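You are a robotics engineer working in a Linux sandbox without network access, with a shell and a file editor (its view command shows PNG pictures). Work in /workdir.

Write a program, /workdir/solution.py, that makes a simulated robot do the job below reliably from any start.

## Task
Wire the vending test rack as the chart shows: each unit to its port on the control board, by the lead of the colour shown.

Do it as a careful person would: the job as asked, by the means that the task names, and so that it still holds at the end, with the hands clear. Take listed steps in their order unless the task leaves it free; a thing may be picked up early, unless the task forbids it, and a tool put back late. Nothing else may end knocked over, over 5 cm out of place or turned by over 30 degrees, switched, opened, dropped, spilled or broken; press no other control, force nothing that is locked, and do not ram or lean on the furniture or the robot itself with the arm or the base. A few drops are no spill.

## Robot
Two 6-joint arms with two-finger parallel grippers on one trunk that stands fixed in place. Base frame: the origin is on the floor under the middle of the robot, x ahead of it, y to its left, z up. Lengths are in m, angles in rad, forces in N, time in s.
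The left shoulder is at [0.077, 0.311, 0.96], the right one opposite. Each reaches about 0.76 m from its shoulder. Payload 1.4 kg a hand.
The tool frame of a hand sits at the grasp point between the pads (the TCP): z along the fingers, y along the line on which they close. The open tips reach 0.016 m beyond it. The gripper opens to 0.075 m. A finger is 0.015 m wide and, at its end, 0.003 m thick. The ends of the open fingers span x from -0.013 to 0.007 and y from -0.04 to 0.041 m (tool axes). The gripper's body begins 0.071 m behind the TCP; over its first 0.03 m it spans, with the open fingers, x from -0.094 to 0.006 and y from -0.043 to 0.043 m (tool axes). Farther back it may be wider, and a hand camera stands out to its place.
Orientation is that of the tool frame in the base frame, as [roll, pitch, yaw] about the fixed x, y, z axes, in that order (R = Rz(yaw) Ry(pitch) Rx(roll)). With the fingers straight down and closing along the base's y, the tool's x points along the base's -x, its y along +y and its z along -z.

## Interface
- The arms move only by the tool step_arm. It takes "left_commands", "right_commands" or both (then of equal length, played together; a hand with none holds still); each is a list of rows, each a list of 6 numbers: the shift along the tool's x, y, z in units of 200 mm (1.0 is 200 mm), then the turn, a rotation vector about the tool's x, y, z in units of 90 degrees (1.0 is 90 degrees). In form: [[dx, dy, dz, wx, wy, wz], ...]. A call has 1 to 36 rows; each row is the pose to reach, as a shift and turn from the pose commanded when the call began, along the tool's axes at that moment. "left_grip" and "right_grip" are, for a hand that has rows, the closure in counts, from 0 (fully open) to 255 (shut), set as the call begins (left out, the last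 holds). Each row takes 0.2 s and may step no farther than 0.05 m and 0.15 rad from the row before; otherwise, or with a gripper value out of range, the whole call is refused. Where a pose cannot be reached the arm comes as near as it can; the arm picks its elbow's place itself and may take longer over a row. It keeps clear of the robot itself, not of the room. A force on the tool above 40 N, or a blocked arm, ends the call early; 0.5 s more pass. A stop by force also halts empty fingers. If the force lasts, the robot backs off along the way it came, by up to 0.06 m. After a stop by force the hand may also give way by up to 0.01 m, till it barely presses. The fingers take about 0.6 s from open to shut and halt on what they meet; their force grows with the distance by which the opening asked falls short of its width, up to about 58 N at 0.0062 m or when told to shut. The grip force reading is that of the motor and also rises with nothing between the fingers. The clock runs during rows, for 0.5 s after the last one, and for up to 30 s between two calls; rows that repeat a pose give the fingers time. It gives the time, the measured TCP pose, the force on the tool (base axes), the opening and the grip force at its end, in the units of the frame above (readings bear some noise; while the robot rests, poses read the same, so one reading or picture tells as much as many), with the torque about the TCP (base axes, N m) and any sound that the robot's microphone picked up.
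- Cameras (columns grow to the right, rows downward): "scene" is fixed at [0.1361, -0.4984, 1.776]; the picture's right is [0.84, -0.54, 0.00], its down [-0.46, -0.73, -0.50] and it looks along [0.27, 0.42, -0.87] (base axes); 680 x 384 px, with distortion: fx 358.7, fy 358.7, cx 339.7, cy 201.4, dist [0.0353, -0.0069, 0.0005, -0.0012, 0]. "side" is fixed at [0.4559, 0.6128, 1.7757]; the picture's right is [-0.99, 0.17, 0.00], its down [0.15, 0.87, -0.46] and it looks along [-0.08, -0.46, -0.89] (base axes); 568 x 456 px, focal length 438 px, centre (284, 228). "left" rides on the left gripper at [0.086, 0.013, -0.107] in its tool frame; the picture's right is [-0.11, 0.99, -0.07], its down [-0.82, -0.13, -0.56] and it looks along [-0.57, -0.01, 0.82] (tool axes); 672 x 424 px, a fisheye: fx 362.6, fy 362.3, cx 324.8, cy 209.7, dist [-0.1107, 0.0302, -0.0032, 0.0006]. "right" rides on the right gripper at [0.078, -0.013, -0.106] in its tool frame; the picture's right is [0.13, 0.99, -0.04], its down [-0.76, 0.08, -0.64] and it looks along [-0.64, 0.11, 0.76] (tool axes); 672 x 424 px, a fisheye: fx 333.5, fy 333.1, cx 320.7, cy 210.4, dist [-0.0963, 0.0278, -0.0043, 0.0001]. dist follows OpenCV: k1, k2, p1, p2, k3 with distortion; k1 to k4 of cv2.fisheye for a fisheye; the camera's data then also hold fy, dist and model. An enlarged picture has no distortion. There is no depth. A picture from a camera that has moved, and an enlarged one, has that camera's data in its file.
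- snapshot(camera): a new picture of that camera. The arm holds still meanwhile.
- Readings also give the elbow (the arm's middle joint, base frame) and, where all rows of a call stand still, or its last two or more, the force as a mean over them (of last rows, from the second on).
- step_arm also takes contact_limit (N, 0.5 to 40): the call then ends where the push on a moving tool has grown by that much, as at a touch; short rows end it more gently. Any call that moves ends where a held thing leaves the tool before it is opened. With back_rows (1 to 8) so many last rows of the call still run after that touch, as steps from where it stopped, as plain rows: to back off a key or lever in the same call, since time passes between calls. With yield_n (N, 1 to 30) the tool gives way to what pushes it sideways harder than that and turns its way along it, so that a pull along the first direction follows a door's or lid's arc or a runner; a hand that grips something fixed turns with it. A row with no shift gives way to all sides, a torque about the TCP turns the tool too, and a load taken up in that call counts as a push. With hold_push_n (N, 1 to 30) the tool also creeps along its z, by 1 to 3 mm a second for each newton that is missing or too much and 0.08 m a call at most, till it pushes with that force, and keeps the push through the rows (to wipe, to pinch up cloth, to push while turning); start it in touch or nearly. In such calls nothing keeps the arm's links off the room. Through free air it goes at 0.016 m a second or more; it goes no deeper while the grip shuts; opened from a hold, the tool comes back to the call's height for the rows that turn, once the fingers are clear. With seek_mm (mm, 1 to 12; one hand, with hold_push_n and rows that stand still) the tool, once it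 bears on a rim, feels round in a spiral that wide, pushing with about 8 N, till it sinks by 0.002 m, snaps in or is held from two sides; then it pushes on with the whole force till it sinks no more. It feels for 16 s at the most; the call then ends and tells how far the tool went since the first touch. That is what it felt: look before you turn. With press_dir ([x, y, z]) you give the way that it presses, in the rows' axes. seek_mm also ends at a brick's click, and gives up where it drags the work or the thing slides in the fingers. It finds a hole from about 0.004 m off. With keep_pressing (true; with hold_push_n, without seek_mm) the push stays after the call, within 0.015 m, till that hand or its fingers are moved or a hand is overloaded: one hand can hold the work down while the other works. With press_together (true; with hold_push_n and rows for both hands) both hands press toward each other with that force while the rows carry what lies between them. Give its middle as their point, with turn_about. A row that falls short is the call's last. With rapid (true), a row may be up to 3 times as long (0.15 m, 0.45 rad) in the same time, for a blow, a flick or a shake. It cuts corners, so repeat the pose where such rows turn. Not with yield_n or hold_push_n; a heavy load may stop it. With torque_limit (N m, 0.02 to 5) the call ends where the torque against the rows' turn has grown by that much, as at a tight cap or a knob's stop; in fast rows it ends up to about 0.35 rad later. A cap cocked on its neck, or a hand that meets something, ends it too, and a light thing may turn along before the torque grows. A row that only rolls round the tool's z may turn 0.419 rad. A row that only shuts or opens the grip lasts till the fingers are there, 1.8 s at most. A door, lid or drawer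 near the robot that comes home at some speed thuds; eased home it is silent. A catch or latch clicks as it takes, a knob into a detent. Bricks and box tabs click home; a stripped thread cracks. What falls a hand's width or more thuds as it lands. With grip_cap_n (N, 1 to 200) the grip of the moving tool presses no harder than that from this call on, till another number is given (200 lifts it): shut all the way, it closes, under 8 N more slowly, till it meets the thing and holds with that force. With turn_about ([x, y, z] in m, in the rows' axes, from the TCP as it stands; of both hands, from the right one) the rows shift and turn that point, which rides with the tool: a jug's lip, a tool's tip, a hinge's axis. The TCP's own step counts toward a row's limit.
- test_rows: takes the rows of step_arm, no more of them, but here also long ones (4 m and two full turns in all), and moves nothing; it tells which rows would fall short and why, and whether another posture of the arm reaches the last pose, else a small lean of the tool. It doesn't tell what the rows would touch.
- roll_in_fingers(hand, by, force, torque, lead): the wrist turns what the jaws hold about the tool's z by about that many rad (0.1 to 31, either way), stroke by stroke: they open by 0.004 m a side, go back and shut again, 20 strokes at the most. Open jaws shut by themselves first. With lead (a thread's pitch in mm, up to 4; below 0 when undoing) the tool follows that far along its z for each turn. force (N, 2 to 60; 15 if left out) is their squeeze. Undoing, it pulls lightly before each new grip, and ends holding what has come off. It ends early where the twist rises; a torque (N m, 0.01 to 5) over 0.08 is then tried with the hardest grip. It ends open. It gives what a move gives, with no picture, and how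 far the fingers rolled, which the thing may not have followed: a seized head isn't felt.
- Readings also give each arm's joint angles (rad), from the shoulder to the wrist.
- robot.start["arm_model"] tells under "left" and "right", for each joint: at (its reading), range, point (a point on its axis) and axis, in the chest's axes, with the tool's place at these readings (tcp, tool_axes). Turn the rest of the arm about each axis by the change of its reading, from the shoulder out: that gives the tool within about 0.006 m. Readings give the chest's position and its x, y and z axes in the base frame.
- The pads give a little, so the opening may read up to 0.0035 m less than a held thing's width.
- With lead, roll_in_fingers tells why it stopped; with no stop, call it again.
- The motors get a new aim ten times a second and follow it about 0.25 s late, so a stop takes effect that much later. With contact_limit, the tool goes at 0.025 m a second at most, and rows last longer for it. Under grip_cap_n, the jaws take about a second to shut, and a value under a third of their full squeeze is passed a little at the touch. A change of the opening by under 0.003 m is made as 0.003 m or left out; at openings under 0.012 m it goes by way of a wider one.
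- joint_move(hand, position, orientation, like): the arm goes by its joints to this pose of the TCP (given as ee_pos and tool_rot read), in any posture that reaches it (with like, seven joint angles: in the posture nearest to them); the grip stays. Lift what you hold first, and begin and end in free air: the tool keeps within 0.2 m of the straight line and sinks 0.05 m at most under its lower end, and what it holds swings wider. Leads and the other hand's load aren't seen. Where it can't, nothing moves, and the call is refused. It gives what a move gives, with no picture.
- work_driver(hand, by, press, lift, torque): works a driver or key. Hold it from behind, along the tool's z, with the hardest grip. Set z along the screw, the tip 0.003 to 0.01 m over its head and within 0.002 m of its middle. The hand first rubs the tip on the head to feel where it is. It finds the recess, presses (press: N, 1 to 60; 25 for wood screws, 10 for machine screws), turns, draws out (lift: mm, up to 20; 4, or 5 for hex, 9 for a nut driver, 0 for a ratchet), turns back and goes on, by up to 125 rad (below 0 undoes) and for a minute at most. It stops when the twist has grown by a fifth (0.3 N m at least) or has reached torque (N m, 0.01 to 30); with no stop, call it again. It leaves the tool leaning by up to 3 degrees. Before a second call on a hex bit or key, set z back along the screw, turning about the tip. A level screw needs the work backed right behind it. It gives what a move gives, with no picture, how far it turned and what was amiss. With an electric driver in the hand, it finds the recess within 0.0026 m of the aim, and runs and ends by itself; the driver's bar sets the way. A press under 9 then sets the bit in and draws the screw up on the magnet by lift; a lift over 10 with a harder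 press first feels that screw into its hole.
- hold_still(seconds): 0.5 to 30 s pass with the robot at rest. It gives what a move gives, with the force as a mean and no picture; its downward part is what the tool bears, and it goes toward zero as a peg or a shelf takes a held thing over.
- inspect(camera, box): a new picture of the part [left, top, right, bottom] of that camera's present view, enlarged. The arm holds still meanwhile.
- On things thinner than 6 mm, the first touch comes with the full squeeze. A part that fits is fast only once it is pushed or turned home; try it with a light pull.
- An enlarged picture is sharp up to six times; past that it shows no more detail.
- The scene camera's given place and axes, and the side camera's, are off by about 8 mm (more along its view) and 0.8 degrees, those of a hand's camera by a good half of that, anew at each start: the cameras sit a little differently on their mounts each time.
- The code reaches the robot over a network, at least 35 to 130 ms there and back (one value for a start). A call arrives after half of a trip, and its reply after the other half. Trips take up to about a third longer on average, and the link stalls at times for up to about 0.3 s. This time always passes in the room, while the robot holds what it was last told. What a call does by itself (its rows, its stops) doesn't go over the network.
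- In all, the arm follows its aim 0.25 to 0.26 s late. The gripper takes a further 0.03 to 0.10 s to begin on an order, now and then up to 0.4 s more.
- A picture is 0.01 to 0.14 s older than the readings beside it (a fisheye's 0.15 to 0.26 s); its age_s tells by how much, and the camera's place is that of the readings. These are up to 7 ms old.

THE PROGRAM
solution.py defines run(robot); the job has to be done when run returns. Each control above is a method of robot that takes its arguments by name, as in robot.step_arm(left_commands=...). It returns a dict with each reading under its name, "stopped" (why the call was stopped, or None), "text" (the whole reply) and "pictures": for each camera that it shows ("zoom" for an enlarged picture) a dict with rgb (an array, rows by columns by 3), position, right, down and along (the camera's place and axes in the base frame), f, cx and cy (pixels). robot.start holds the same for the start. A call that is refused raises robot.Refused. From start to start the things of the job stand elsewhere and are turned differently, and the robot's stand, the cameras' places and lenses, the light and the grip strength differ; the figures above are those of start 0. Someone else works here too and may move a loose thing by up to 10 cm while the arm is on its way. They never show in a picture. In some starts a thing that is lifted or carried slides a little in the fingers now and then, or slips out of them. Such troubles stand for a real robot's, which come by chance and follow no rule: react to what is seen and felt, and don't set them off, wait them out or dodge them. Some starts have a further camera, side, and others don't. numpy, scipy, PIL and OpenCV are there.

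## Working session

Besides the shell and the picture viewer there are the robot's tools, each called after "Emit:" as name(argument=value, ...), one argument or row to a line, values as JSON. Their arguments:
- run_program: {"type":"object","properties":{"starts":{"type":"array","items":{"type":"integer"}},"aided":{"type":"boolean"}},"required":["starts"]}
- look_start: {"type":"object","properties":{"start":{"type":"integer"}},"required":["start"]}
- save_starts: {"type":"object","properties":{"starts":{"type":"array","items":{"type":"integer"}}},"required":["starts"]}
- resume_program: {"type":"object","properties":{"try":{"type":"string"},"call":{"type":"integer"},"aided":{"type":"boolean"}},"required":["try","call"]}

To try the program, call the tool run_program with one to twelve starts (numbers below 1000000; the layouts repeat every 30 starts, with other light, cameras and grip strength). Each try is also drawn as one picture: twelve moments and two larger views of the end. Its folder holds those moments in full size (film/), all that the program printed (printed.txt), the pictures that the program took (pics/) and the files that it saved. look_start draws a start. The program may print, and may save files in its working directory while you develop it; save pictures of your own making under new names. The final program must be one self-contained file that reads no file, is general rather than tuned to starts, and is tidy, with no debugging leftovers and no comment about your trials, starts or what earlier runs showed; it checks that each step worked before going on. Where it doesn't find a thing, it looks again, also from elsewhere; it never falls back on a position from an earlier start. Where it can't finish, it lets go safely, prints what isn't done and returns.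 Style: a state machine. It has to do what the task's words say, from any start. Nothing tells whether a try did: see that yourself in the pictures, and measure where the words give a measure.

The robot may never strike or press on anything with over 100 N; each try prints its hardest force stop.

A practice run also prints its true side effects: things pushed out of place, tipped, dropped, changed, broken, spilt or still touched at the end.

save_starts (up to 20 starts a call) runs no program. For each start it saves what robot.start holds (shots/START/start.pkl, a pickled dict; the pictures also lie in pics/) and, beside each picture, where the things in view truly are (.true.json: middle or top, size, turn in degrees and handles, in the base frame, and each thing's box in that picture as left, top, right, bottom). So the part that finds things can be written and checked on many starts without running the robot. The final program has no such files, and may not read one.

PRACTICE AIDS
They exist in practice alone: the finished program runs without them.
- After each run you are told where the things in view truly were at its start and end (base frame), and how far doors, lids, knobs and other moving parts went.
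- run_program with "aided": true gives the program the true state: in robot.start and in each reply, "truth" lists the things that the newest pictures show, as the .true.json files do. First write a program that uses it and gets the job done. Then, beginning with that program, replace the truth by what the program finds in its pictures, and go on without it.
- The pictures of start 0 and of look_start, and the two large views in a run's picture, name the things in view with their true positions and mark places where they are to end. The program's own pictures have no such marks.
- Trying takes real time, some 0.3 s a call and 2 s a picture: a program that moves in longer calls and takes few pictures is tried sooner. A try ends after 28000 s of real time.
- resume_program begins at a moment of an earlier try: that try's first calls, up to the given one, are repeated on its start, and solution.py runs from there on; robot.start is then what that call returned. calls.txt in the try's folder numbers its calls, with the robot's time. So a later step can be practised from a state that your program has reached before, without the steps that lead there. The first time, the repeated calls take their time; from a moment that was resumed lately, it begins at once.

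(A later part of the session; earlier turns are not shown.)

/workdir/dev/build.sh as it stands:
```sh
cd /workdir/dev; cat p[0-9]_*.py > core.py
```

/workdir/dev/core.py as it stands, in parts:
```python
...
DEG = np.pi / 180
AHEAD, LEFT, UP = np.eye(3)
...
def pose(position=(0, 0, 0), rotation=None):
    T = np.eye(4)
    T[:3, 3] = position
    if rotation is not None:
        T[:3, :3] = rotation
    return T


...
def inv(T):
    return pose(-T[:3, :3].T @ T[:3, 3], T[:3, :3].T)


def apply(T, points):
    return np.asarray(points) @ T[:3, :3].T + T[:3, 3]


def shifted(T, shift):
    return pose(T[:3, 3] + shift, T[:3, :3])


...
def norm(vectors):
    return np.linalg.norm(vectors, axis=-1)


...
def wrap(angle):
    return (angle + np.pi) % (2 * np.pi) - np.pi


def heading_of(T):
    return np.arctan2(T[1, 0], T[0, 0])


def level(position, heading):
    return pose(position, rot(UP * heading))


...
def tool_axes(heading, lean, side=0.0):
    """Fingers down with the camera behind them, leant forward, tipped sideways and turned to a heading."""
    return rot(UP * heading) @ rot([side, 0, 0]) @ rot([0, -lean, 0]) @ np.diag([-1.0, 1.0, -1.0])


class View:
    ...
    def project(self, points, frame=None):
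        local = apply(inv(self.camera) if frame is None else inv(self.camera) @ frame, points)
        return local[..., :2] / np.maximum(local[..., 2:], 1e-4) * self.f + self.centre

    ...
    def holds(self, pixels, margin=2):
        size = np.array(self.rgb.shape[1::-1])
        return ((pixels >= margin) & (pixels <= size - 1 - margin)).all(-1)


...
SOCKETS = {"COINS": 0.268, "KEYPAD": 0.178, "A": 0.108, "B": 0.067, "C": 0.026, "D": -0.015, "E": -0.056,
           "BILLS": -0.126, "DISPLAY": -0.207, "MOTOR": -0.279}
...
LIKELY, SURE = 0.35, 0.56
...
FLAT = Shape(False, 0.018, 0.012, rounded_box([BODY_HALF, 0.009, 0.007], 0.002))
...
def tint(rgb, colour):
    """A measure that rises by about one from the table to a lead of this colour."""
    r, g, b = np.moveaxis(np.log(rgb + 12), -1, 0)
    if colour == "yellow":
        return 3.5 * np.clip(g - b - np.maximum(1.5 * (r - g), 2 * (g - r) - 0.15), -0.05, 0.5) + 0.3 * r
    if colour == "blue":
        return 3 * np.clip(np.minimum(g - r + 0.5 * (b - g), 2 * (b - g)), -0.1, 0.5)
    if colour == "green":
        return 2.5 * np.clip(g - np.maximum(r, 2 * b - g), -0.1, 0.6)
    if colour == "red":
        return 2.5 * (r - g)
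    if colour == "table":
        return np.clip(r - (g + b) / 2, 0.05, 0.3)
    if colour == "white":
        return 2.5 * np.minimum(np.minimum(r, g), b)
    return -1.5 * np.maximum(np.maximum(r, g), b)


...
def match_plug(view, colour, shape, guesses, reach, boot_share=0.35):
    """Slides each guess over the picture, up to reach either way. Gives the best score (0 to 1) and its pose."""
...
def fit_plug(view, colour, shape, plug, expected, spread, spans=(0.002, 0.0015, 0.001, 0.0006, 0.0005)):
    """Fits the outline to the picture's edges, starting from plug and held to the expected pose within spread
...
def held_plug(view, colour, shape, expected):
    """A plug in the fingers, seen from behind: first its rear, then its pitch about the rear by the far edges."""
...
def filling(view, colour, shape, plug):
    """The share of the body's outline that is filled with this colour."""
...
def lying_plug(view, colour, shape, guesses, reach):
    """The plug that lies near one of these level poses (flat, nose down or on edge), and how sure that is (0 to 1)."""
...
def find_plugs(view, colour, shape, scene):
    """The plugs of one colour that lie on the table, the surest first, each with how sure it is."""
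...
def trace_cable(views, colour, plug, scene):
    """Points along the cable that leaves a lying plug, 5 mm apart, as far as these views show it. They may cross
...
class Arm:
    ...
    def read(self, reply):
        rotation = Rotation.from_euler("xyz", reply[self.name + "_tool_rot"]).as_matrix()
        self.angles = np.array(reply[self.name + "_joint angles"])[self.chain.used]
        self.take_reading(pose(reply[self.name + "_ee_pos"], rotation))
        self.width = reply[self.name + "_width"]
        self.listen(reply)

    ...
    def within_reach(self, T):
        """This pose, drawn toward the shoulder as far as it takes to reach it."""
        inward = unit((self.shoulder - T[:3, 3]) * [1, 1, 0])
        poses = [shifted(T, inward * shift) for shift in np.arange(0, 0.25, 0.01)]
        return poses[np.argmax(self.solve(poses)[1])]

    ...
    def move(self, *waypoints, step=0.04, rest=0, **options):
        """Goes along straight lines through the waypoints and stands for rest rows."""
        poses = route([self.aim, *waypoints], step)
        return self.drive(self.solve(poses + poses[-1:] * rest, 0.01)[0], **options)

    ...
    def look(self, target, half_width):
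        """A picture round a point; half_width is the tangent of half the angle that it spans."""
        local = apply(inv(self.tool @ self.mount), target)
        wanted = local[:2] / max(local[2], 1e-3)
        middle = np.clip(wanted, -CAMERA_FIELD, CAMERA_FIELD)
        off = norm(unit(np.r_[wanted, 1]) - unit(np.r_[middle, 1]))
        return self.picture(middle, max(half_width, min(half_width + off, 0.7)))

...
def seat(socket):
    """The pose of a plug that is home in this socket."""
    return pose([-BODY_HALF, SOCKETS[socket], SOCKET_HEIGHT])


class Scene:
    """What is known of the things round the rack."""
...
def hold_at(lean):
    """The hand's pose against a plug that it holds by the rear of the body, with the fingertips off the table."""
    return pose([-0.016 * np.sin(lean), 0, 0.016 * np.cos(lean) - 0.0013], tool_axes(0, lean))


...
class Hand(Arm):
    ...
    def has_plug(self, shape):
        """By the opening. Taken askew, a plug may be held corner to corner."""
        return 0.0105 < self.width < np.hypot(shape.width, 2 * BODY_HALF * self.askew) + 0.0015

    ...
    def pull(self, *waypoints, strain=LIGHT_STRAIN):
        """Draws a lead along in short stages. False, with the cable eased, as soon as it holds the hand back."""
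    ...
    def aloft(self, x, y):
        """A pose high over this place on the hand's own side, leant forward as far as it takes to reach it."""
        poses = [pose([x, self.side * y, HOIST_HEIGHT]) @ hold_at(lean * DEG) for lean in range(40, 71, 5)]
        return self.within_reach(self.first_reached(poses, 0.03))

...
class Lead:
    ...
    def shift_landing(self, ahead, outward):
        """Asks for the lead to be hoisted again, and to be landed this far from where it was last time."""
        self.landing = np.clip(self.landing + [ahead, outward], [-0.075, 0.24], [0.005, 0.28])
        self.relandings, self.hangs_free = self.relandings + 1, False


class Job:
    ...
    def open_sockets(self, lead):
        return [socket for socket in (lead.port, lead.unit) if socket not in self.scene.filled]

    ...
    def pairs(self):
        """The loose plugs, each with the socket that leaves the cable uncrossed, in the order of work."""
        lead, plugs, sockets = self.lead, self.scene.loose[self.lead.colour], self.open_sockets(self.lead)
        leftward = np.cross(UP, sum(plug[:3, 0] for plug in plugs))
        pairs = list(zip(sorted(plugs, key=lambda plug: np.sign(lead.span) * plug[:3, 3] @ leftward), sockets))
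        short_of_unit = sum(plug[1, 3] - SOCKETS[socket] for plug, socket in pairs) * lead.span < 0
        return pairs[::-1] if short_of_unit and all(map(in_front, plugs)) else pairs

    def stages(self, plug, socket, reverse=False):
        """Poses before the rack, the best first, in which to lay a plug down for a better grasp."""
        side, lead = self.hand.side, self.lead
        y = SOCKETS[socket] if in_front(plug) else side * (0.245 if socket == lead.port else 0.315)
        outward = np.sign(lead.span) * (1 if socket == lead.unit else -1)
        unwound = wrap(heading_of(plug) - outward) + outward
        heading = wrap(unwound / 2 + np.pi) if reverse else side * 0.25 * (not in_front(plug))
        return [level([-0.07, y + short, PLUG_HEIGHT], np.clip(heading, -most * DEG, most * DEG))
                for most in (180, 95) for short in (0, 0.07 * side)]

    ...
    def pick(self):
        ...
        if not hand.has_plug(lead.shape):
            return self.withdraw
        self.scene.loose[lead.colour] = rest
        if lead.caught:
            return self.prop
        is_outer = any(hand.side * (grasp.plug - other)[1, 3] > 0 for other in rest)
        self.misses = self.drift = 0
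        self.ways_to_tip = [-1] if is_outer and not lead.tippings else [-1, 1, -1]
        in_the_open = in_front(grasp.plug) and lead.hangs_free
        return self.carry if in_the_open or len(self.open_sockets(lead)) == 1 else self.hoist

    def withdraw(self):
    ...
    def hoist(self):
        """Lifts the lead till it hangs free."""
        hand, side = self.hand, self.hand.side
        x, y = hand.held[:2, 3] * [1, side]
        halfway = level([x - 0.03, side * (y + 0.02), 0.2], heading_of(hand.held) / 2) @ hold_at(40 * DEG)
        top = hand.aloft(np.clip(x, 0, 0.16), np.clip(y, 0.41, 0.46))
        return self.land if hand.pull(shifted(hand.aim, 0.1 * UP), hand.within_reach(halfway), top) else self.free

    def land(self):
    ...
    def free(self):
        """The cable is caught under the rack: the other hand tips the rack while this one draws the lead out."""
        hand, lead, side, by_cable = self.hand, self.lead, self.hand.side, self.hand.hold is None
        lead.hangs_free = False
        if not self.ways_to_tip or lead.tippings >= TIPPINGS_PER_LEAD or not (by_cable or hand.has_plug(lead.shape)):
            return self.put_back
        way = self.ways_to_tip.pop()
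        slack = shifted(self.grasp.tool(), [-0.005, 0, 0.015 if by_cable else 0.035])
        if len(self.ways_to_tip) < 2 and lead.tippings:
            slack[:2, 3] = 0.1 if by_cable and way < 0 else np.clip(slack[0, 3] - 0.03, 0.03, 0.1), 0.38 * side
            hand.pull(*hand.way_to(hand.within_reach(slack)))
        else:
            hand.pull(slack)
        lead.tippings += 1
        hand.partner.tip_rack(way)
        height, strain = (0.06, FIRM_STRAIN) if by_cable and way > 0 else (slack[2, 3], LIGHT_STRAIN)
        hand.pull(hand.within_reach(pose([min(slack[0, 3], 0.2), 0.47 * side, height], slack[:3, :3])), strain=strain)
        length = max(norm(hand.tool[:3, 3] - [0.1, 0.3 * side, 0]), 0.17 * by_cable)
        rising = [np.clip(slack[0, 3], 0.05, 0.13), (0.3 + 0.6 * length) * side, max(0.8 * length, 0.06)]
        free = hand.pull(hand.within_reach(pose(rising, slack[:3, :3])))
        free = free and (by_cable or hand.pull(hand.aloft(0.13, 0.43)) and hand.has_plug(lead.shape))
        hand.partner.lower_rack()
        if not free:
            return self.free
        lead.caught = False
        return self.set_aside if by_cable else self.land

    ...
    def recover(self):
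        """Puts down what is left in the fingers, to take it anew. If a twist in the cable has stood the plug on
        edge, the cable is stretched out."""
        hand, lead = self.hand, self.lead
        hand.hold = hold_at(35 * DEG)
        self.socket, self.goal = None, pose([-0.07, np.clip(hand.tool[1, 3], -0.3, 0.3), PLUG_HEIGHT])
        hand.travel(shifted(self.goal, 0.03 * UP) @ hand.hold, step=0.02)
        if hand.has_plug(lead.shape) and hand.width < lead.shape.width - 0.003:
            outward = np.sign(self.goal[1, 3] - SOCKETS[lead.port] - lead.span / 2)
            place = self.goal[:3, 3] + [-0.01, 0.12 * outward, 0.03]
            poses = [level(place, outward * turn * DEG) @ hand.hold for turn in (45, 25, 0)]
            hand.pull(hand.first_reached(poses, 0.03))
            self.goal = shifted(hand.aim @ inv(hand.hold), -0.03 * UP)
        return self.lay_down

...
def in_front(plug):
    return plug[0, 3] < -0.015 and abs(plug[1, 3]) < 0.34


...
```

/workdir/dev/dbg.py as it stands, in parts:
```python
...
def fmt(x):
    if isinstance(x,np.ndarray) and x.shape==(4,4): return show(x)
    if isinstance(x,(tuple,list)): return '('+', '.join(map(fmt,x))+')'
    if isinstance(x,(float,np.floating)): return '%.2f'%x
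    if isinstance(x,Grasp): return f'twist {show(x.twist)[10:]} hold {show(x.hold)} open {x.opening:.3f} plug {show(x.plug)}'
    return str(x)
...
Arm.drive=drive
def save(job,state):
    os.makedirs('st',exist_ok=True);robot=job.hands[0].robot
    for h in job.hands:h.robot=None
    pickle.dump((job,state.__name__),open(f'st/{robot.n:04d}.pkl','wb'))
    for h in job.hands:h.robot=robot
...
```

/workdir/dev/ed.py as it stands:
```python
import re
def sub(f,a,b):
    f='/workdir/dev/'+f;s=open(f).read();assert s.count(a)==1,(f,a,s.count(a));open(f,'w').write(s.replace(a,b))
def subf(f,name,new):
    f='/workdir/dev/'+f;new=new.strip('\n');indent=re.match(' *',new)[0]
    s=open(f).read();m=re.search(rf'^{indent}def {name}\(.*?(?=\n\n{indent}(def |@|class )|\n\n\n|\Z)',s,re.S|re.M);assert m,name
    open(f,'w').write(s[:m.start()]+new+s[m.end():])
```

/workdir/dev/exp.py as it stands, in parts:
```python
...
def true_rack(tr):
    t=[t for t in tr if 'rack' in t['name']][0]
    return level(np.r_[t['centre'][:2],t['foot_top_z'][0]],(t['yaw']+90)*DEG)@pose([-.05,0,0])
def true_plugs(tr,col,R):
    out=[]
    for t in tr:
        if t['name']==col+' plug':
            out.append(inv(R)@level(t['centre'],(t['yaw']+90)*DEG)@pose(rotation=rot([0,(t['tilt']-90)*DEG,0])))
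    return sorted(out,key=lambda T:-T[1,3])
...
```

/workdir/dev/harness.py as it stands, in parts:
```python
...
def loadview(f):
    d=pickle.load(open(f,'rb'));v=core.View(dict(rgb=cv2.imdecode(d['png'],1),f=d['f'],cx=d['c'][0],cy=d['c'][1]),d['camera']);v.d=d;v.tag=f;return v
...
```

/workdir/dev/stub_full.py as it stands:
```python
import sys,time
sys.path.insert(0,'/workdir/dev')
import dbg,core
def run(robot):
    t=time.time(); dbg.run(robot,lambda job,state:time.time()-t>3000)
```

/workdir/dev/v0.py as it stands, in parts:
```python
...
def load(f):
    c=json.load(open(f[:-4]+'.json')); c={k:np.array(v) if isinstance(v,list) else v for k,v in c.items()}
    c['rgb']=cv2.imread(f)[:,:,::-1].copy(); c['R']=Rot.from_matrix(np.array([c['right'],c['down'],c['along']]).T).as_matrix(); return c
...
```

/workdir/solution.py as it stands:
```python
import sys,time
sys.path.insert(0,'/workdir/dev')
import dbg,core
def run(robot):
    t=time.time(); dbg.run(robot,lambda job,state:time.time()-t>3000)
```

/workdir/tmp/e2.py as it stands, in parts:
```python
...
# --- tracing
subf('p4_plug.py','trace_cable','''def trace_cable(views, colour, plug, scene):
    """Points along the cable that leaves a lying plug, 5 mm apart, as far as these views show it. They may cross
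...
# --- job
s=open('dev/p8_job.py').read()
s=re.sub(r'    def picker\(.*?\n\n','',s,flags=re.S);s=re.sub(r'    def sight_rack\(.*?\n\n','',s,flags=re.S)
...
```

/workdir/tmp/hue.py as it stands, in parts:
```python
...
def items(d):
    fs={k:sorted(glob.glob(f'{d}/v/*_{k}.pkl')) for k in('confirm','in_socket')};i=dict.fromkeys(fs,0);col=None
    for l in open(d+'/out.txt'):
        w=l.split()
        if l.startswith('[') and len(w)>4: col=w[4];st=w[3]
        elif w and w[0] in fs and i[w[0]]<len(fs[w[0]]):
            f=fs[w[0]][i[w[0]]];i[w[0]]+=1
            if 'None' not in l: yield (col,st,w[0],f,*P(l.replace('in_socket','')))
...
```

```bash
cd /workdir && cat > tmp/ye.py <<'E'
import sys,glob;sys.path.insert(0,'/workdir/dev')
from harness import *
from core import *
import core
from multiprocessing import Pool
old=core.tint
def mk(k,gain,top,lo=-0.05,rw=0.3):
    def t(rgb,colour):
        if colour!='yellow':return old(rgb,colour)
        r,g,b=np.moveaxis(rgb+12,-1,0)
        return gain*np.clip((g-b-np.maximum(k*(r-g),2*(g-r)-0.15*g))/g,lo,top)+rw*np.log(r)
    return t
VAR={'old':old,'lin1.5':mk(1.5,3.5,.6),'lin1.5g4':mk(1.5,4,.7),'lin1.2':mk(1.2,4,.8),'lin1.8':mk(1.8,4,.6)}
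def one(a):
    f,Ts,c=a;out=[]
    for name,t in VAR.items():
        core.tint=t;v=loadview(f);T=min(Ts,key=lambda T:norm(v.project(T[:3,3])-v.centre))
        best=max((lying_plug(v,'yellow',FLAT,[level([*T[:2,3],.007],heading_of(T)+fl+t*DEG) for t in(0,-15,15)],.015) for fl in(0,np.pi) if np.cos(heading_of(T)+fl)>-.3),key=lambda x:x[1])
        Q,su=best
        out.append([su,wrap(2*(heading_of(Q)-heading_of(T)))/2/DEG,norm((Q-T)[:2,3])*1e3])
    return out
if __name__=='__main__':
    R=[r for r in pickle.load(open('/workdir/tmp/yc.pkl','rb')) if 'confirm' in r[0]]
    by={}
    for r in R:by.setdefault(r[0].split('/')[3].split('start')[1],[]).append(r)
    R=sum([v[::max(1,len(v)//(10 if s in('112','36','364','317') else 3))] for s,v in by.items()],[]);print(len(R))
    A=np.array(Pool(2).map(one,R));pickle.dump((R,A),open('/workdir/tmp/ye.pkl','wb'))
    for k,name in enumerate(VAR):print(name,np.percentile(A[:,k,0],[2,5,10,25,50]).round(2),(A[:,k,0]<.56).sum(),np.percentile(abs(A[:,k,1]),[50,90,97]).round(1),np.percentile(A[:,k,2],[50,90]).round(1))
    for r,a in zip(R,A):
        if a[:,0].min()<.62 and np.ptp(a[:,0])>.08:print(r[0][14:-14],r[2].astype(int),a[:,0].round(2))
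E
time python3 tmp/ye.py
```

```text
345
old [0.   0.46 0.61 0.83 0.92] 30 [0.3 1.  4.8] [3.6 6.8]
lin1.5 [0.26 0.49 0.62 0.86 0.92] 28 [0.3 1.  4.7] [3.6 6.8]
lin1.5g4 [0.29 0.5  0.64 0.87 0.92] 27 [0.3 1.  2.2] [3.6 6.8]
lin1.2 [0.29 0.54 0.78 0.91 0.92] 20 [0.3 0.9 1.9] [3.6 6.8]
lin1.8 [0.   0.28 0.52 0.81 0.91] 41 [0.3 1.  7.3] [3.5 6.5]
040_start72/v/0214 [220 127  92] [0.95 0.69 0.72 0.89 0.  ]
040_start72/v/0216 [222 131  98] [0.85 0.38 0.46 0.77 0.24]
040_start72/v/0279 [194 101  68] [0.92 0.65 0.69 0.9  0.42]
040_start72/v/0281 [184 101  71] [0.92 0.52 0.55 0.79 0.  ]
040_start81/v/0189 [201 158 114] [0.74 0.63 0.67 0.76 0.32]
040_start81/v/0191 [206 162 116] [0.68 0.32 0.52 0.68 0.  ]
040_start81/v/0277 [166 120  74] [0.84 0.74 0.78 0.88 0.58]
041_start36/v/0185 [146 111  46] [0.54 0.92 0.92 0.92 0.92]
041_start36/v/0217 [133 100  42] [0.61 0.97 0.97 0.97 0.97]
065_start36/v/0192 [141 106  48] [0.61 0.9  0.9  0.92 0.91]
065_start36/v/0194 [150 113  47] [0.54 0.92 0.95 0.92 0.92]
065_start36/v/0227 [145 110  48] [0.62 0.98 0.98 0.96 0.98]
065_start36/v/0228 [142 108  45] [0.61 0.95 0.96 0.96 0.94]
048_start303/v/0231 [199 138 114] [0.82 0.38 0.38 0.8  0.  ]
048_start303/v/0283 [216 140 108] [0.92 0.68 0.72 0.89 0.49]
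048_start303/v/0285 [208 138 110] [0.91 0.56 0.6  0.83 0.  ]
048_start304/v/0306 [177 140 108] [0.   0.26 0.29 0.27 0.29]
048_start305/v/0247 [161  89  86] [0.58 0.49 0.49 0.55 0.39]
048_start305/v/0286 [167  93  90] [0.49 0.46 0.46 0.52 0.41]
048_start305/v/0334 [154  86  85] [0.32 0.25 0.25 0.27 0.  ]
048_start305/v/0383 [184 115 104] [0.92 0.63 0.63 0.82 0.  ]
048_start311/v/0196 [134 110  76] [0.41 0.23 0.23 0.23 0.23]
048_start311/v/0289 [146  91  49] [0.26 0.   0.   0.   0.  ]
055_start316/v/0257 [165 115 106] [0.91 0.75 0.8  0.9  0.59]
055_start320/v/0194 [176 128 117] [0.63 0.32 0.32 0.74 0.23]
055_start322/v/0271 [228 192 143] [0.49 0.89 0.9  0.91 0.85]
059_start350/v/0228 [175 110  26] [0.   0.92 0.92 0.92 0.91]
059_start350/v/0287 [161  99  16] [0.   0.84 0.85 0.91 0.79]
059_start351/v/0208 [156  96  87] [0.93 0.66 0.69 0.86 0.43]
059_start351/v/0210 [157 100  90] [0.87 0.52 0.55 0.75 0.  ]
059_start351/v/0302 [146  79  68] [0.94 0.77 0.82 0.94 0.61]
059_start351/v/0304 [135  76  65] [0.94 0.63 0.67 0.87 0.46]
059_start360/v/0221 [178 117  83] [0.91 0.85 0.87 0.91 0.55]
059_start360/v/0281 [219 155 129] [0.92 0.67 0.72 0.85 0.51]
065_start96/v/0382 [171 105  95] [0.84 0.62 0.64 0.76 0.51]
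067_start98/v/0487 [133  93  48] [0.64 0.57 0.66 0.57 0.55]
067_start8/v/0201 [166 101  89] [0.93 0.66 0.69 0.85 0.28]
067_start8/v/0289 [181 104  92] [0.92 0.71 0.75 0.89 0.55]
067_start8/v/0291 [173 103  92] [0.83 0.61 0.65 0.8  0.41]
072_start365/v/0196 [178 133 107] [0.6  0.58 0.6  0.51 0.6 ]
074_start112/v/0221 [203 165  85] [0.55 0.95 0.95 0.95 0.95]
074_start112/v/0233 [251 219 120] [0.42 0.49 0.49 0.42 0.82]
074_start112/v/0326 [187 146  54] [0.   0.94 0.94 0.94 0.94]
074_start112/v/0433 [199 163  66] [0.   0.92 0.92 0.92 0.92]
074_start112/v/0490 [180 140  51] [0.   0.95 0.95 0.95 0.95]
074_start112/v/0600 [196 154  61] [0.   0.   0.29 0.29 0.32]
074_start112/v/0624 [176 150  74] [0.46 0.54 0.55 0.58 0.53]
074_start112/v/0651 [245 238 173] [0.49 0.54 0.56 0.57 0.6 ]
074_start112/v/0717 [196 158  64] [0.   0.92 0.93 0.91 0.92]
074_start112/v/0812 [173 134  42] [0.   0.93 0.93 0.93 0.93]
074_start382/v/0263 [138  70  50] [0.7  0.6  0.63 0.63 0.63]
074_start52/v/0327 [126  75  47] [0.93 0.37 0.63 0.67 0.08]
074_start82/v/0328 [186 108  90] [0.21 0.25 0.23 0.16 0.23]
074_start82/v/0402 [180 120 108] [0.52 0.29 0.35 0.46 0.16]
real	1m19.615s
user	2m30.174s
sys	0m4.676s
```

```bash
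cd /workdir && python3 - <<'E'
s=open('tmp/ye.py').read()
import re
s=re.sub(r"VAR=.*\n","""def lg(top):
    def t(rgb,colour):
        if colour!='yellow':return old(rgb,colour)
        r,g,b=np.moveaxis(np.log(rgb+12),-1,0)
        return 3.5 * np.clip(g - b - np.maximum(1.5 * (r - g), 2 * (g - r) - 0.15), -0.05, top) + 0.3 * r
    return t
VAR={'old':old,'log1':lg(1.),'log9':lg(9),'lin1':mk(1,4,1),'lin.85':mk(.85,4,1),'lin.7':mk(.7,4,1)}
""",s)
s=s.replace("a[:,0].min()<.62 and np.ptp(a[:,0])>.08","a[1:,0].min()<.62 and np.ptp(a[:,0])>.08")
open('tmp/ye.py','w').write(s)
E
time python3 tmp/ye.py
```

```text
345
old [0.   0.46 0.61 0.83 0.92] 30 [0.3 1.  4.8] [3.6 6.8]
log1 [0.41 0.52 0.76 0.91 0.92] 22 [0.3 1.1 6.2] [3.6 6.9]
log9 [0.41 0.52 0.81 0.91 0.93] 23 [0.3 1.  6. ] [3.6 6.9]
lin1 [0.35 0.54 0.81 0.91 0.92] 19 [0.3 1.  5.1] [3.6 7. ]
lin.85 [0.33 0.55 0.82 0.91 0.93] 19 [0.3 0.9 2.3] [3.6 6.9]
lin.7 [0.32 0.55 0.83 0.91 0.93] 19 [0.3 1.  4.1] [3.6 6.8]
048_start304/v/0306 [177 140 108] [0.   0.22 0.24 0.27 0.25 0.25]
048_start305/v/0286 [167  93  90] [0.49 0.5  0.53 0.53 0.54 0.45]
048_start311/v/0196 [134 110  76] [0.41 0.44 0.45 0.23 0.23 0.23]
048_start311/v/0289 [146  91  49] [0.26 0.26 0.27 0.   0.26 0.26]
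055_start322/v/0271 [228 192 143] [0.49 0.54 0.54 0.91 0.91 0.92]
059_start350/v/0228 [175 110  26] [0.   0.55 0.6  0.91 0.88 0.82]
059_start358/v/0219 [132  93  43] [0.76 0.52 0.51 0.52 0.6  0.5 ]
072_start364/v/0204 [131 116  72] [0.47 0.47 0.43 0.54 0.55 0.55]
074_start112/v/0399 [233 204 113] [0.37 0.43 0.45 0.47 0.45 0.44]
074_start112/v/0600 [196 154  61] [0.   0.34 0.34 0.32 0.33 0.31]
074_start112/v/0624 [176 150  74] [0.46 0.44 0.53 0.56 0.47 0.55]
074_start112/v/0651 [245 238 173] [0.49 0.61 0.55 0.58 0.56 0.6 ]
074_start22/v/0343 [186 136 122] [0.15 0.   0.   0.16 0.16 0.16]
074_start52/v/0327 [126  75  47] [0.93 0.7  0.44 0.61 0.58 0.94]
074_start82/v/0328 [186 108  90] [0.21 0.35 0.16 0.34 0.2  0.2 ]
074_start82/v/0402 [180 120 108] [0.52 0.52 0.52 0.39 0.51 0.46]
real	1m32.452s
user	2m56.466s
sys	0m4.947s
```

```bash
cd /workdir && cat > tmp/yf.py <<'E'
import sys;sys.path.insert(0,'/workdir/tmp')
from ye import *
VAR={'old':old,'log1':lg(1.),'lin1.15':mk(1.15,4,1),'lin1':mk(1,4,1),'lin.85':mk(.85,4,1)}
def one(a):
    f,Ts,c=a;out=[];d='/'.join(f.split('/')[:-2]);n=f.split('/')[-1][:4]
    sts=[s for s in sorted(glob.glob(d+'/st/*.pkl')) if s[-8:-4]>=n]
    scene=pickle.load(open(sts[0],'rb'))[0].scene if sts else Scene()
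    for name,t in VAR.items():
        core.tint=t;v=loadview(f);F=find_plugs(v,'yellow',FLAT,scene)
        hit=[max([s for P,s in F if norm((P-T)[:2,3])<.025 and abs(wrap(2*(heading_of(P)-heading_of(T))))<.6]+[0]) for T in Ts]
        allT=v.d['truth'];
        fp=[(round(float(s),2),(P[:2,3]*1e3).round().astype(int).tolist()) for P,s in F if all(norm((P-T)[:2,3])>.025 for T in Ts) and v.holds(v.project(P[:3,3]),v.rgb.shape[0]*.07)]
        out.append((hit,fp))
    return out
if __name__=='__main__':
    R=[r for r in pickle.load(open('/workdir/tmp/yc.pkl','rb')) if 'look_out' in r[0] and '_l_' in r[0]]
    by={}
    for r in R:by.setdefault(r[0].split('/')[3].split('start')[1],[]).append(r)
    R=sum([v[::max(1,len(v)//(8 if s in('112','36','364','317') else 2))] for s,v in by.items()],[]);print(len(R))
    A=Pool(2).map(one,R);pickle.dump((R,A),open('/workdir/tmp/yf.pkl','wb'))
    for k,name in enumerate(VAR):
        h=np.concatenate([a[k][0] for a in A]);fp=np.array([x[0] for a in A for x in a[k][1]])
        print(name,len(h),'missed',(h==0).sum(),'<sure',(h<.56).sum(),'<.66',(h<.66).sum(),'fp',len(fp),(fp>.56).sum(),(fp>.66).sum())
    for r,a in zip(R,A):
        if any(x[0]>.6 for b in a for x in b[1]):print(r[0][14:-15],r[2].astype(int),[[x for x in b[1] if x[0]>.6] for b in a])
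E
time python3 tmp/yf.py | cut -c1-250
```

```text
244
old 360 missed 48 <sure 91 <.66 125 fp 44 0 0
log1 360 missed 45 <sure 53 <.66 77 fp 65 0 0
lin1.15 360 missed 38 <sure 52 <.66 67 fp 15 0 0
lin1 360 missed 39 <sure 51 <.66 72 fp 23 0 0
lin.85 360 missed 43 <sure 51 <.66 73 fp 28 0 0
real	1m50.118s
user	3m19.831s
sys	0m4.880s
```

```bash
cd /workdir/dev && cp core.py old_core.py && python3 - <<'E'
from ed import sub, subf
sub('p4_plug.py','''    r, g, b = np.moveaxis(np.log(rgb + 12), -1, 0)
    if colour == "yellow":
        return 3.5 * np.clip(g - b - np.maximum(1.5 * (r - g), 2 * (g - r) - 0.15), -0.05, 0.5) + 0.3 * r
''','''    r, g, b = np.moveaxis(np.log(rgb + 12), -1, 0)
    if colour == "yellow":
        off_hue = np.maximum(1.05 * np.expm1(r - g), 2 * (g - r) - 0.15)
        return 4 * np.maximum(-np.expm1(b - g) - off_hue, -0.05) + 0.3 * r
''')
E
cd .. && sh dev/build.sh && cat tmp/mh2.py | head -40; cat tmp/tc2.py | head -30
```

```text
import sys; sys.path.insert(0,'/workdir/tmp')
from mh import *
ims=[];lab=[];cnt={}
for d,n,st,R,f in items(sys.argv[1:],'measure_hold'):
    v=loadview(f);c=st[2];T=true_plugs(v.d['truth'],c,R);tool=v.d['tool']
    if v.d['width']<.005 or not T:continue
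    cnt[d,c]=cnt.get((d,c),0)+1
    if cnt[d,c]>(7 if c in('white',) else 3 if c!='green' else 4):continue
    T=min(T,key=lambda T:norm((T-tool)[:3,3]))
    if st[1]=='PICK':L=np.arccos(-tool[2,2])
    E=tool@inv(pose([-.004,0,.011],tool_axes(0,L)))
    t=time.time();P,q=held_plug(v,c,SH[c],E);H=inv(P)@tool;t=time.time()-t
    lean=np.degrees(np.arcsin(P[:3,0]@tool[:3,2]))
    ims.append(crop(v,P,SH[c],190,.016));lab.append(f'{d.split("start")[1]} {n} {st[1][0]} {lean:.0f} {q:.2f}')
    print(lab[-1],c,'fill %.2f'%filling(v,c,SH[c],P),show(H),'pitch %.1f true %.0f'%(np.degrees(np.arcsin(P[2,0])),abs(np.degrees(np.arcsin(T[2,0])))),np.round((P-T)[:3,3]*1e3,1) if st[1]=='ALIGN' else '')
print(t);montage(ims,10,'/workdir/tmp/a.png',1,lab)
import sys,re; sys.path.insert(0,'/workdir/tmp')
from c1 import *
for d in sorted(sum([glob.glob(f'/workdir/runs/{p}*') for p in sys.argv[1:]],[])):
  run=d[14:];seen=set()
  for m in re.finditer(r'^\[(\d+)\] t=\d+ rt=\d+ PLAN_DRAG',open(d+'/out.txt').read(),re.M):
    n=int(m[1]);J=job(run,n);c=J.lead.colour
    if (c,J.lead.caught) in seen:continue
    seen.add((c,J.lead.caught))
    V=[loadview(f) for f in sorted(glob.glob(f'/workdir/runs/{run}/v/*.pkl')) if n<int(f.split('/')[-1][:4])<=n+10];o=f'{run}:{n}{c[0]}'
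    for p in J.scene.loose[c]:
        C=trace_cable(V,c,p,J.scene)
        if len(C)>2:
            A=np.cross(UP,unit(np.gradient(C,axis=0)))
            o+=' '+''.join('0123456789#'[int(np.clip(x*10,0,10))] for x in np.max([ridge(w,c,C,A) for w in V],0))
    print(re.sub('#{4,}',lambda m:f'({len(m[0])})',o))
```

```bash
cd /workdir && cat > tmp/yh.py <<'E'
# held / in-socket / trace: old_core vs core for one colour
import sys,glob,re;sys.path.insert(0,'/workdir/dev')
from harness import *
from core import *
import old_core
from multiprocessing import Pool
COL=sys.argv[1]
def one(d):
    out=[];V=sorted(glob.glob(d+'/v/*.pkl'));done=set()
    try:txt=open(d+'/out.txt').read()
    except Exception:return out
    for m in re.finditer(r'^\[(\d+)\] t=\d+ rt=\d+ (ALIGN|CHECK|PLAN_DRAG) '+COL,txt,re.M):
        n=int(m[1])
        if m[2] in done:continue
        done.add(m[2]);job=pickle.load(open(f'{d}/st/{n:04d}.pkl','rb'))[0];sh=job.lead.shape
        vs=[f for f in V if n<int(f.split('/')[-1][:4])<=n+10];r=[]
        for M in(old_core,core):
            if M is core:core.tint=NEW
            else:core.tint=old_core.tint
            if m[2]=='ALIGN':
                if not vs or 'measure' not in vs[0]:break
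                v=loadview(vs[0]);E=v.d['tool']@inv(job.hand.hold);P,q=held_plug(v,COL,sh,v.d['tool']@inv(job.grasp.hold))
                r.append([q,filling(v,COL,sh,P),*(apply(inv(E),apply(P,sh.tip))-sh.tip)*1e3])
            elif m[2]=='CHECK':
                f=[x for x in vs if 'in_socket' in x]
                if not f:break
                v=loadview(f[0]);home=seat(job.socket)
                score,P=match_plug(v,COL,sh,[shifted(home,-AHEAD*o) for o in(0,.004,.008)],.003)
                P,sup=fit_plug(v,COL,sh,P,home,np.r_[0.01, 0.001, 1e-4, [0.02] * 3]);r.append([score,sup,filling(v,COL,sh,P),P[0,3]*1e3])
            else:
                W=[loadview(f) for f in vs if 'look_out' in f]
                r.append([len(trace_cable(W,COL,p,job.scene)) for p in (job.scene.loose[COL]*2)[:2]])
        if len(r)==2:out.append((m[2],d[14:]+'@%d'%n,r))
    return out
NEW=core.tint
if __name__=='__main__':
    ds={d.split('start')[1]:d for d in sorted(glob.glob('/workdir/runs/0[4-9]*')) if d[14:17] in '048 055 056 059 065 066 067 072 074 040 041'.split()}
    R=sum(Pool(2).map(one,list(ds.values()),1),[])
    for kind in('ALIGN','CHECK'):
        A=np.array([r[2] for r in R if r[0]==kind]);print(kind,len(A))
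        for p in(0,5,50,95,100):print(p,np.percentile(A[:,0],p,axis=0).round(2),np.percentile(A[:,1],p,axis=0).round(2))
    print([(r[1],r[2]) for r in R if r[0]=='PLAN_DRAG'])
E
time python3 tmp/yh.py yellow
```

```text
ALIGN 85
0 [  0.28   0.68  -2.12  -1.42 -10.93] [  0.39   0.65  -2.28  -1.38 -12.04]
5 [ 0.56  0.89 -1.23 -0.18 -0.16] [ 0.57  0.89 -1.28 -0.17 -0.21]
50 [ 0.72  0.93 -0.42  0.03  0.08] [ 0.7   0.93 -0.37  0.03  0.07]
95 [0.8  0.97 0.27 0.4  0.25] [0.78 0.98 0.35 0.28 0.24]
100 [ 0.86  1.   26.41  0.77  0.37] [ 0.83  1.   27.12  0.89  1.87]
CHECK 84
0 [  0.89   0.64   0.9  -16.17] [  0.93   0.6    0.9  -16.21]
5 [  0.93   0.79   0.98 -14.1 ] [  0.93   0.79   0.98 -14.1 ]
50 [  0.95   0.87   0.99 -12.83] [  0.95   0.87   0.99 -12.83]
95 [  0.97   0.93   1.   -12.44] [  0.97   0.92   1.   -12.44]
100 [  0.97   0.95   1.   -10.25] [  0.97   0.94   1.   -10.26]
[('040_start62@201', [[51, 51], [51, 51]]), ('072_start66@335', [[51, 51], [51, 51]]), ('072_start68@200', [[38, 18], [38, 18]]), ('040_start79@201', [[51, 51], [51, 51]]), ('067_start89@195', [[14, 11], [14, 11]]), ('065_start36@197', [[51, 51], [51, 51]]), ('072_start38@197', [[38, 17], [38, 17]]), ('041_start59@188', [[10, 9], [10, 9]]), ('048_start300@223', [[51, 51], [51, 51]]), ('048_start302@197', [[51, 51], [51, 51]]), ('048_start303@198', [[51, 51], [51, 51]]), ('048_start304@202', [[51, 1], [51, 1]]), ('048_start308@198', [[51, 39], [18, 39]]), ('048_start309@292', [[50, 50], [50, 50]]), ('055_start314@346', [[42, 51], [51, 51]]), ('055_start319@240', [[51, 51], [51, 51]]), ('056_start332@202', [[51, 51], [51, 51]]), ('056_start333@197', [[51, 51], [51, 51]]), ('056_start334@237', [[51, 1], [51, 1]]), ('059_start349@198', [[51, 51], [51, 51]]), ('065_start359@215', [[13, 11], [13, 11]]), ('072_start98@196',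 [[38, 15], [38, 15]]), ('072_start362@213', [[51, 51], [51, 51]]), ('072_start364@219', [[51, 51], [51, 51]]), ('072_start366@257', [[51, 51], [51, 51]]), ('072_start368@201', [[51, 51], [38, 51]])]
real	0m35.217s
user	1m7.786s
sys	0m0.574s
```

```bash
cd /workdir; python3 tmp/land.py 059 065 066 067 072 074
```

```text
direct thuds [('065/306@753', np.float64(-36.0), ''), ('066/6@691', np.float64(-20.1), ''), ('067/66@1122', np.float64(-59.6), ''), ('067/8@385', np.float64(-68.5), ''), ('072/362@355', np.float64(-61.2), ''), ('074/382@299', np.float64(-68.3), ''), ('074/383@365', np.float64(-70.0), '')]
b 065/68@1173 -87,101,27 g0,30 own 220 
b 065/68@1121 -167,291,175 g0,40 own 248 
r 066/66@1284 -124,-271,0 g45,30 own -243 
r 066/100@516 -98,-287,2 g0,40 own -243 
r 066/126@886 -74,-273,6 g0,40 own -246 
r 066/38@931 -111,-225,-131 g0,40 own -262 L
r 066/70@508 -91,-291,-7 g0,40 own -243 
r 067/70@565 -104,-281,2 g0,40 own -247 
r 059/350@520 -85,-278,-4 g0,47 own -242 
r 074/52@566 -55,-265,2 g12,47 own -243 
r 072/362@467 -79,-324,-164 g-45,20 own -308 
r 072/362@517 -68,-17,-152 g0,30 own -290 
r 059/354@459 -63,-282,-12 g0,47 own -318 
w 059/352@366 -60,-313,-12 g12,20 own -244 
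w 074/112@848 -59,-304,-8 g24,20 own -246 
w 074/22@415 -75,-329,-24 g12,20 own -244 
w 074/82@494 -78,-332,-26 g12,20 own -244 
w 059/349@342 -84,-299,-12 g0,30 own -243 
w 065/1@557 -242,-269,148 g0,30 own -191 CL
w 065/96@705 -51,-305,-5 g0,30 own -244 
w 065/325@318 -173,-148,-98 g45,40 own -236 
w 065/89@554 -59,-333,-20 g35,40 own -244 
w 066/126@637 -95,-265,-7 g12,40 own -246 
w 066/66@799 -73,-331,-72 g0,40 own -244 
w 067/29@366 -72,-292,-9 g45,40 own -241 
w 066/38@760 -184,-331,142 g-12,10 own -341 L
w 066/68@772 -50,-292,-150 g-12,10 own -319 
w 074/382@395 239,-384,-47 g12,20 own -440 R
w 074/52@459 -65,-244,-18 g24,20 own -317 
w 059/355@310 -105,-270,-7 g24,30 own -312 
w 059/360@386 -45,-256,-27 g45,40 own -316 
w 065/38@928 -62,-256,-49 g0,40 own -313 
w 066/1@416 -55,-263,-30 g0,40 own -319 
w 066/70@368 -86,-254,-32 g12,40 own -313 
w 067/68@490 -25,-242,-22 g0,40 own -315 
w 067/70@383 -65,-250,-22 g0,40 own -313 
w 067/98@684 -63,-278,-70 g0,40 own -311 
w 072/368@474 -79,-267,-75 g0,40 own -311 
w 072/38@478 -41,-266,-52 g0,40 own -314 
w 072/68@475 -28,-239,-21 g0,40 own -314 
w 072/98@498 -47,-250,-34 g0,40 own -315 
w 059/350@405 -54,-279,-32 g12,47 own -314 
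w 059/351@363 -57,-269,-28 g12,47 own -316 
w 059/359@303 -57,-253,-29 g12,47 own -317 
w 065/359@466 -53,-236,-20 g12,47 own -314 
w 066/100@372 -53,-236,-20 g0,47 own -311 
w 067/1@557 -55,-279,-39 g0,47 own -315 
y 065/89@333 -67,57,153 g0,10 own 251 
y 074/112@513 -59,60,167 g0,20 own 221 
y 059/353@220 -87,310,24 g-35,30 own 243 
y 065/329@251 -76,306,-8 g-45,30 own 245 
y 065/359@344 -201,-21,-68 g0,30 own 58 C
y 074/22@293 -71,61,20 g0,30 own 67 
y 074/383@221 -85,312,25 g-35,30 own 241 
y 074/52@309 -71,66,42 g-35,30 own 213 
y 067/89@343 -70,70,-30 g0,40 own 201 
y 072/365@221 -86,311,21 g-35,40 own 244 
y 072/98@323 -81,312,-26 g-12,40 own 236 
y 065/306@221 -97,295,13 g0,47 own 243 
y 065/6@260 -102,298,16 g0,47 own 243 
y 066/306@223 -98,290,14 g0,47 own 241 
y 066/6@255 -101,299,14 g0,47 own 241 
y 067/306@219 -101,299,16 g0,47 own 242 
y 067/6@226 -95,294,13 g0,47 own 241 
y 067/66@220 -98,293,12 g0,47 own 242 
y 072/6@338 -97,293,12 g0,47 own 242 
y 074/112@584 -84,56,-42 g-12,10 own 288 
y 074/112@346 -67,64,63 g0,30 own 304 
y 074/82@310 -70,60,61 g0,30 own 305 
y 059/352@248 -60,341,88 g-45,40 own 311 
y 059/356@317 -72,239,32 g-45,40 own 314 
y 059/358@273 -90,219,2 g-24,40 own 314 
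y 065/1@221 -49,262,29 g-24,40 own 314 
y 065/359@292 52,302,42 g180,40 own 319 
y 065/38@290 -28,207,13 g12,40 own 314 
y 065/89@278 161,241,104 g180,40 own 321 
y 066/1@219 -50,257,28 g-24,40 own 315 
y 066/98@345 -24,243,32 g-12,40 own 312 
y 067/1@243 -51,258,29 g-24,40 own 315 
y 067/29@256 -63,247,30 g-45,40 own 312 
y 067/38@289 -20,263,44 g12,40 own 313 
y 067/68@297 -22,233,35 g0,40 own 311 
y 067/89@273 143,286,72 g180,40 own 316 
y 067/98@443 -24,232,20 g24,40 own 315 
y 074/112@255 -70,276,44 g-35,40 own 314 
y 074/22@242 -55,311,16 g-35,40 own 306 
y 074/382@217 -53,315,15 g-35,40 own 315 
y 074/52@219 -52,312,15 g-45,40 own 307 
y 074/82@218 -56,312,15 g-45,40 own 310 
y 059/350@250 -69,263,28 g-12,47 own 313 
y 065/68@316 -29,200,9 g0,47 own 314 
y 066/38@296 -36,203,9 g0,47 own 313 
y 066/68@319 -42,197,7 g0,47 own 315 
y 072/364@280 -55,244,24 g-12,47 own 311 
y 072/368@296 -32,228,17 g12,47 own 314 
y 072/38@295 -22,231,30 g0,47 own 314 
y 072/68@297 -77,237,26 g0,47 own 311 
```

```bash
cd /workdir/dev && python3 - <<'E'
from ed import sub, subf
f='p8_job.py'
subf(f,'land','''    def swing_round(self):
        """Takes the hanging lead round the rack's end."""
        hand, x = self.hand, min(self.lead.landing[0], -0.02)
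        if not hand.has_plug(self.lead.shape) or hand.move(hand.aloft(0.06, 0.41), hand.aloft(x, 0.37), step=0.02):
            return self.recover
        return self.land

    def land(self):
        """Lowers the hanging lead till its other plug lies in front of the rack."""
        hand, (x, y) = self.hand, self.lead.landing + [0, 0 if self.socket else 0.04]
        back = 0.035 if abs(self.goal[1, 3]) > 0.31 else 0.02
        lowered = hand.within_reach(pose([x - back, hand.side * y, 0.24]) @ hold_at(40 * DEG))
        if hand.move(hand.aloft(x, y), step=0.02, rest=5) or hand.move(lowered, step=0.012):
            return self.recover
        self.scene.loose[self.lead.colour], self.lead.hangs_free = [], True
        return self.carry if self.socket or self.lead.relandings >= 2 else self.check_landing

    def check_landing(self):
        """Looks whether the landed plug is clear of the rack, the table's edge and the place for the held one."""
        hand, lead, lowered = self.hand, self.lead, self.hand.aim
        wanted = np.array([-0.075, hand.side * (0.25 if abs(self.goal[1, 3]) > 0.31 else 0.305), 0])
        hand.move(hand.within_reach(pose(lowered[:3, 3] - 0.03 * UP, tool_axes(0, 12 * DEG))), step=0.006, rest=1)
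        found = find_plugs(hand.look(wanted, 0.6), lead.colour, lead.shape, self.scene)
        hand.move(shifted(lowered, -0.03 * UP))
        errors = [(wanted - plug[:3, 3])[:2] * [1, hand.side] for plug, sureness in found if sureness > SURE]
        if not errors or (np.abs(errors[0]) < [0.032, 0.025]).all():
            return self.carry
        lead.shift_landing(*errors[0])
        return self.land
''')
sub(f,"top) else self.free","top) else self.free")
sub(f,"        return self.land if hand.pull(shifted(hand.aim, 0.1 * UP), hand.within_reach(halfway), top) else self.free\n","        hangs = hand.pull(shifted(hand.aim, 0.1 * UP), hand.within_reach(halfway), top)\n        return self.swing_round if hangs else self.free\n")
sub(f,"return self.set_aside if by_cable else self.land","return self.set_aside if by_cable else self.swing_round")
sub(f,"[-0.075, 0.24], [0.005, 0.28]","[-0.075, 0.17], [0.005, 0.29]")
sub(f,'''        y = SOCKETS[socket] if in_front(plug) else side * (0.245 if socket == lead.port else 0.315)
''','''        at_socket = in_front(plug) and (socket == lead.port or not self.needs_hoist(plug))
        y = SOCKETS[socket] if at_socket else side * (0.245 if socket == lead.port else 0.315)
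''')
sub(f,'''    def stages(self''','''    def needs_hoist(self, plug):
        return len(self.open_sockets(self.lead)) == 2 and not (in_front(plug) and self.lead.hangs_free)

    def stages(self''')
sub(f,'''        in_the_open = in_front(grasp.plug) and lead.hangs_free
        return self.carry if in_the_open or len(self.open_sockets(lead)) == 1 else self.hoist
''','''        return self.hoist if self.needs_hoist(grasp.plug) else self.carry
''')
sub(f,'''        leftward = np.cross''','''        if len(plugs) == 1 and in_front(plugs[0]) and abs(plugs[0][1, 3]) > 0.285:
            return [(plugs[0], sockets[-1])]
        leftward = np.cross''')
sub(f,'''            place = self.goal[:3, 3] + [-0.01, 0.12 * outward, 0.03]
''','''            farthest = 0.39 if len(self.open_sockets(lead)) == 1 else 0.31
            place = np.clip(self.goal[:3, 3] + [-0.01, 0.12 * outward, 0.03], -farthest, farthest)
''')
E
cd .. && sh dev/build.sh && cat tmp/seq.py | head -40; cat tmp/s.sh; grep -n "self.land\b" dev/core.py
```

```text
import sys,re
for d in sys.argv[1:]:
    out=[];col=None
    for l in open(f'/workdir/runs/{d}/out.txt'):
        m=re.match(r'\[(\d+)\] t=\d+ rt=\d+ (\w+) (\w+)',l)
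        if m:
            if m[2] in('CHOOSE_LEAD','PLAN','CALIBRATE','STUDY_CHART','SURVEY'):continue
            if m[3]!=col:col=m[3];out.append('\n  '+col+':')
            out.append('|'+m[1] if m[2]=='LOCATE' else m[2].lower())
    print(d,' '.join(out).replace('pick carry align enter push check','OK'))
python3 /workdir/tmp/sum.py "$@" | grep -vE "^    [a-z]+@[0-9]+:( l-*PHcL)? lPH?caeuR\([A-Z]+,1[0-9]\) lPcaeuR\([A-Z]+,1[0-9]\)(R{10}<finish>)?$" | sed -e "s/'B', 'BILLS', 'C', 'COINS', 'D', 'DISPLAY', 'E', 'KEYPAD', 'MOTOR'\]/OK/" -e 's/ FINISH.*S\b//'
1654:        return self.land
1677:        return self.land
```

```bash
cd /workdir && cat tmp/sum.py; python3 - <<'E'
s=open('/workdir/dev/dbg.py').read()
s=s.replace("def save(job,state):","""_fp=core.find_plugs
def fp(view,colour,shape,scene):
    r=_fp(view,colour,shape,scene);fr=sys._getframe(1)
    if fr.f_code.co_name=='check_landing':
        robot=fr.f_locals['hand'].robot;print('      landed',fmt(r[:2]),'TRUE',fmt(true_plugs(robot.truth,colour,true_rack([robot.rack]))) if robot.rack else '')
    return r
core.find_plugs=fp
def save(job,state):""")
open('/workdir/dev/dbg.py','w').write(s)
E
grep -n "HOIST" runs/074_start{112,382,22}/out.txt | head; grep -n "LAND" runs/072_start{38,368}/out.txt
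```

```text
import sys,re,glob
ab=dict(CHOOSE_LEAD='',LOCATE='l',PLAN='',PICK='P',CARRY='c',ALIGN='a',ENTER='e',PUSH='u',CHECK='R',DRAG='D',PLAN_DRAG='',SET_ASIDE='s',PUT_BACK='T',BACK_OUT='b',REGRIP='G',HOIST='H',LAY_DOWN='L',RECOVER='X',FREE='F',LAND='',WITHDRAW='W')
for p in sys.argv[1:]:
  for d in sorted(glob.glob(f'/workdir/runs/{p}*'),key=lambda d:int(d.split('start')[1])):
    o='';col=None;last=''
    for l in open(d+'/out.txt'):
        m=re.match(r'\[(\d+)\] t=(\d+) rt=(\d+) (\w+) (\w+) (\w+)',l)
        if m:
            if m[4]=='LOCATE' and m[5]!=col: col=m[5];o+=f'\n    {col}@{m[1]}:'
            o+=(' ' if m[4]=='LOCATE' else '')+ab.get(m[4],f'<{m[4].lower()}>' if col else '');last=m[0]
            if m[4]=='CHECK':o+=f'({m[6][:2]},{F})' if F else '';F=''
        elif 'press' in l:
            if 'snap' in l and F=='-':F=re.search(r' F (\S+)',l)[1]
        elif '!!' in l and ' None ' not in l:o+='!'
        elif 'plan_grasp None' in l:o+='-'
        elif 'measure_hold False' in l:o+='?'
        elif 'in_socket None' in l:o+='0'
        elif 'sight_rack False' in l:o+='#'
        elif 'centre_camera False' in l:o+=' nocentre'
        elif l.startswith('END') or 'Error' in l or 'Refused' in l:o+='\n    '+l.strip()[-70:]
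        if m and m[4] in('ENTER','REGRIP'):F='-'
    print(d.split('/')[-1],last,o)
runs/074_start112/out.txt:175:[239] t=268 rt=329 HOIST yellow None 
runs/074_start112/out.txt:222:[329] t=371 rt=457 HOIST yellow None 
runs/074_start112/out.txt:314:[493] t=552 rt=709 HOIST yellow None 
runs/074_start112/out.txt:344:[558] t=627 rt=818 HOIST yellow None 
runs/074_start112/out.txt:462:[743] t=839 rt=1103 HOIST yellow B 
runs/074_start112/out.txt:512:[831] t=953 rt=1255 HOIST white None 
runs/074_start112/out.txt:594:[943] t=1088 rt=1438 HOIST red D 
runs/074_start382/out.txt:150:[201] t=218 rt=272 HOIST yellow None 
runs/074_start382/out.txt:185:[280] t=322 rt=388 HOIST yellow B 
runs/074_start382/out.txt:257:[379] t=433 rt=559 HOIST white None 
runs/072_start38/out.txt:195:[295] t=345 rt=492 LAND yellow None 
runs/072_start38/out.txt:321:[478] t=571 rt=818 LAND white None 
runs/072_start38/out.txt:432:[634] t=770 rt=1051 LAND red D 
runs/072_start368/out.txt:197:[296] t=337 rt=500 LAND yellow None 
runs/072_start368/out.txt:318:[474] t=549 rt=793 LAND white None 
runs/072_start368/out.txt:416:[614] t=714 rt=1010 LAND red D 
```

```bash
cd /workdir && sed -i "s/LAND='',/LAND='',SWING_ROUND='',CHECK_LANDING='k',/" tmp/sum.py && sed -i 's/l-\*PHcL/l-*PHk?cL/' tmp/s.sh; cp dev/stub_full.py solution.py
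```

```text
(no output)
```

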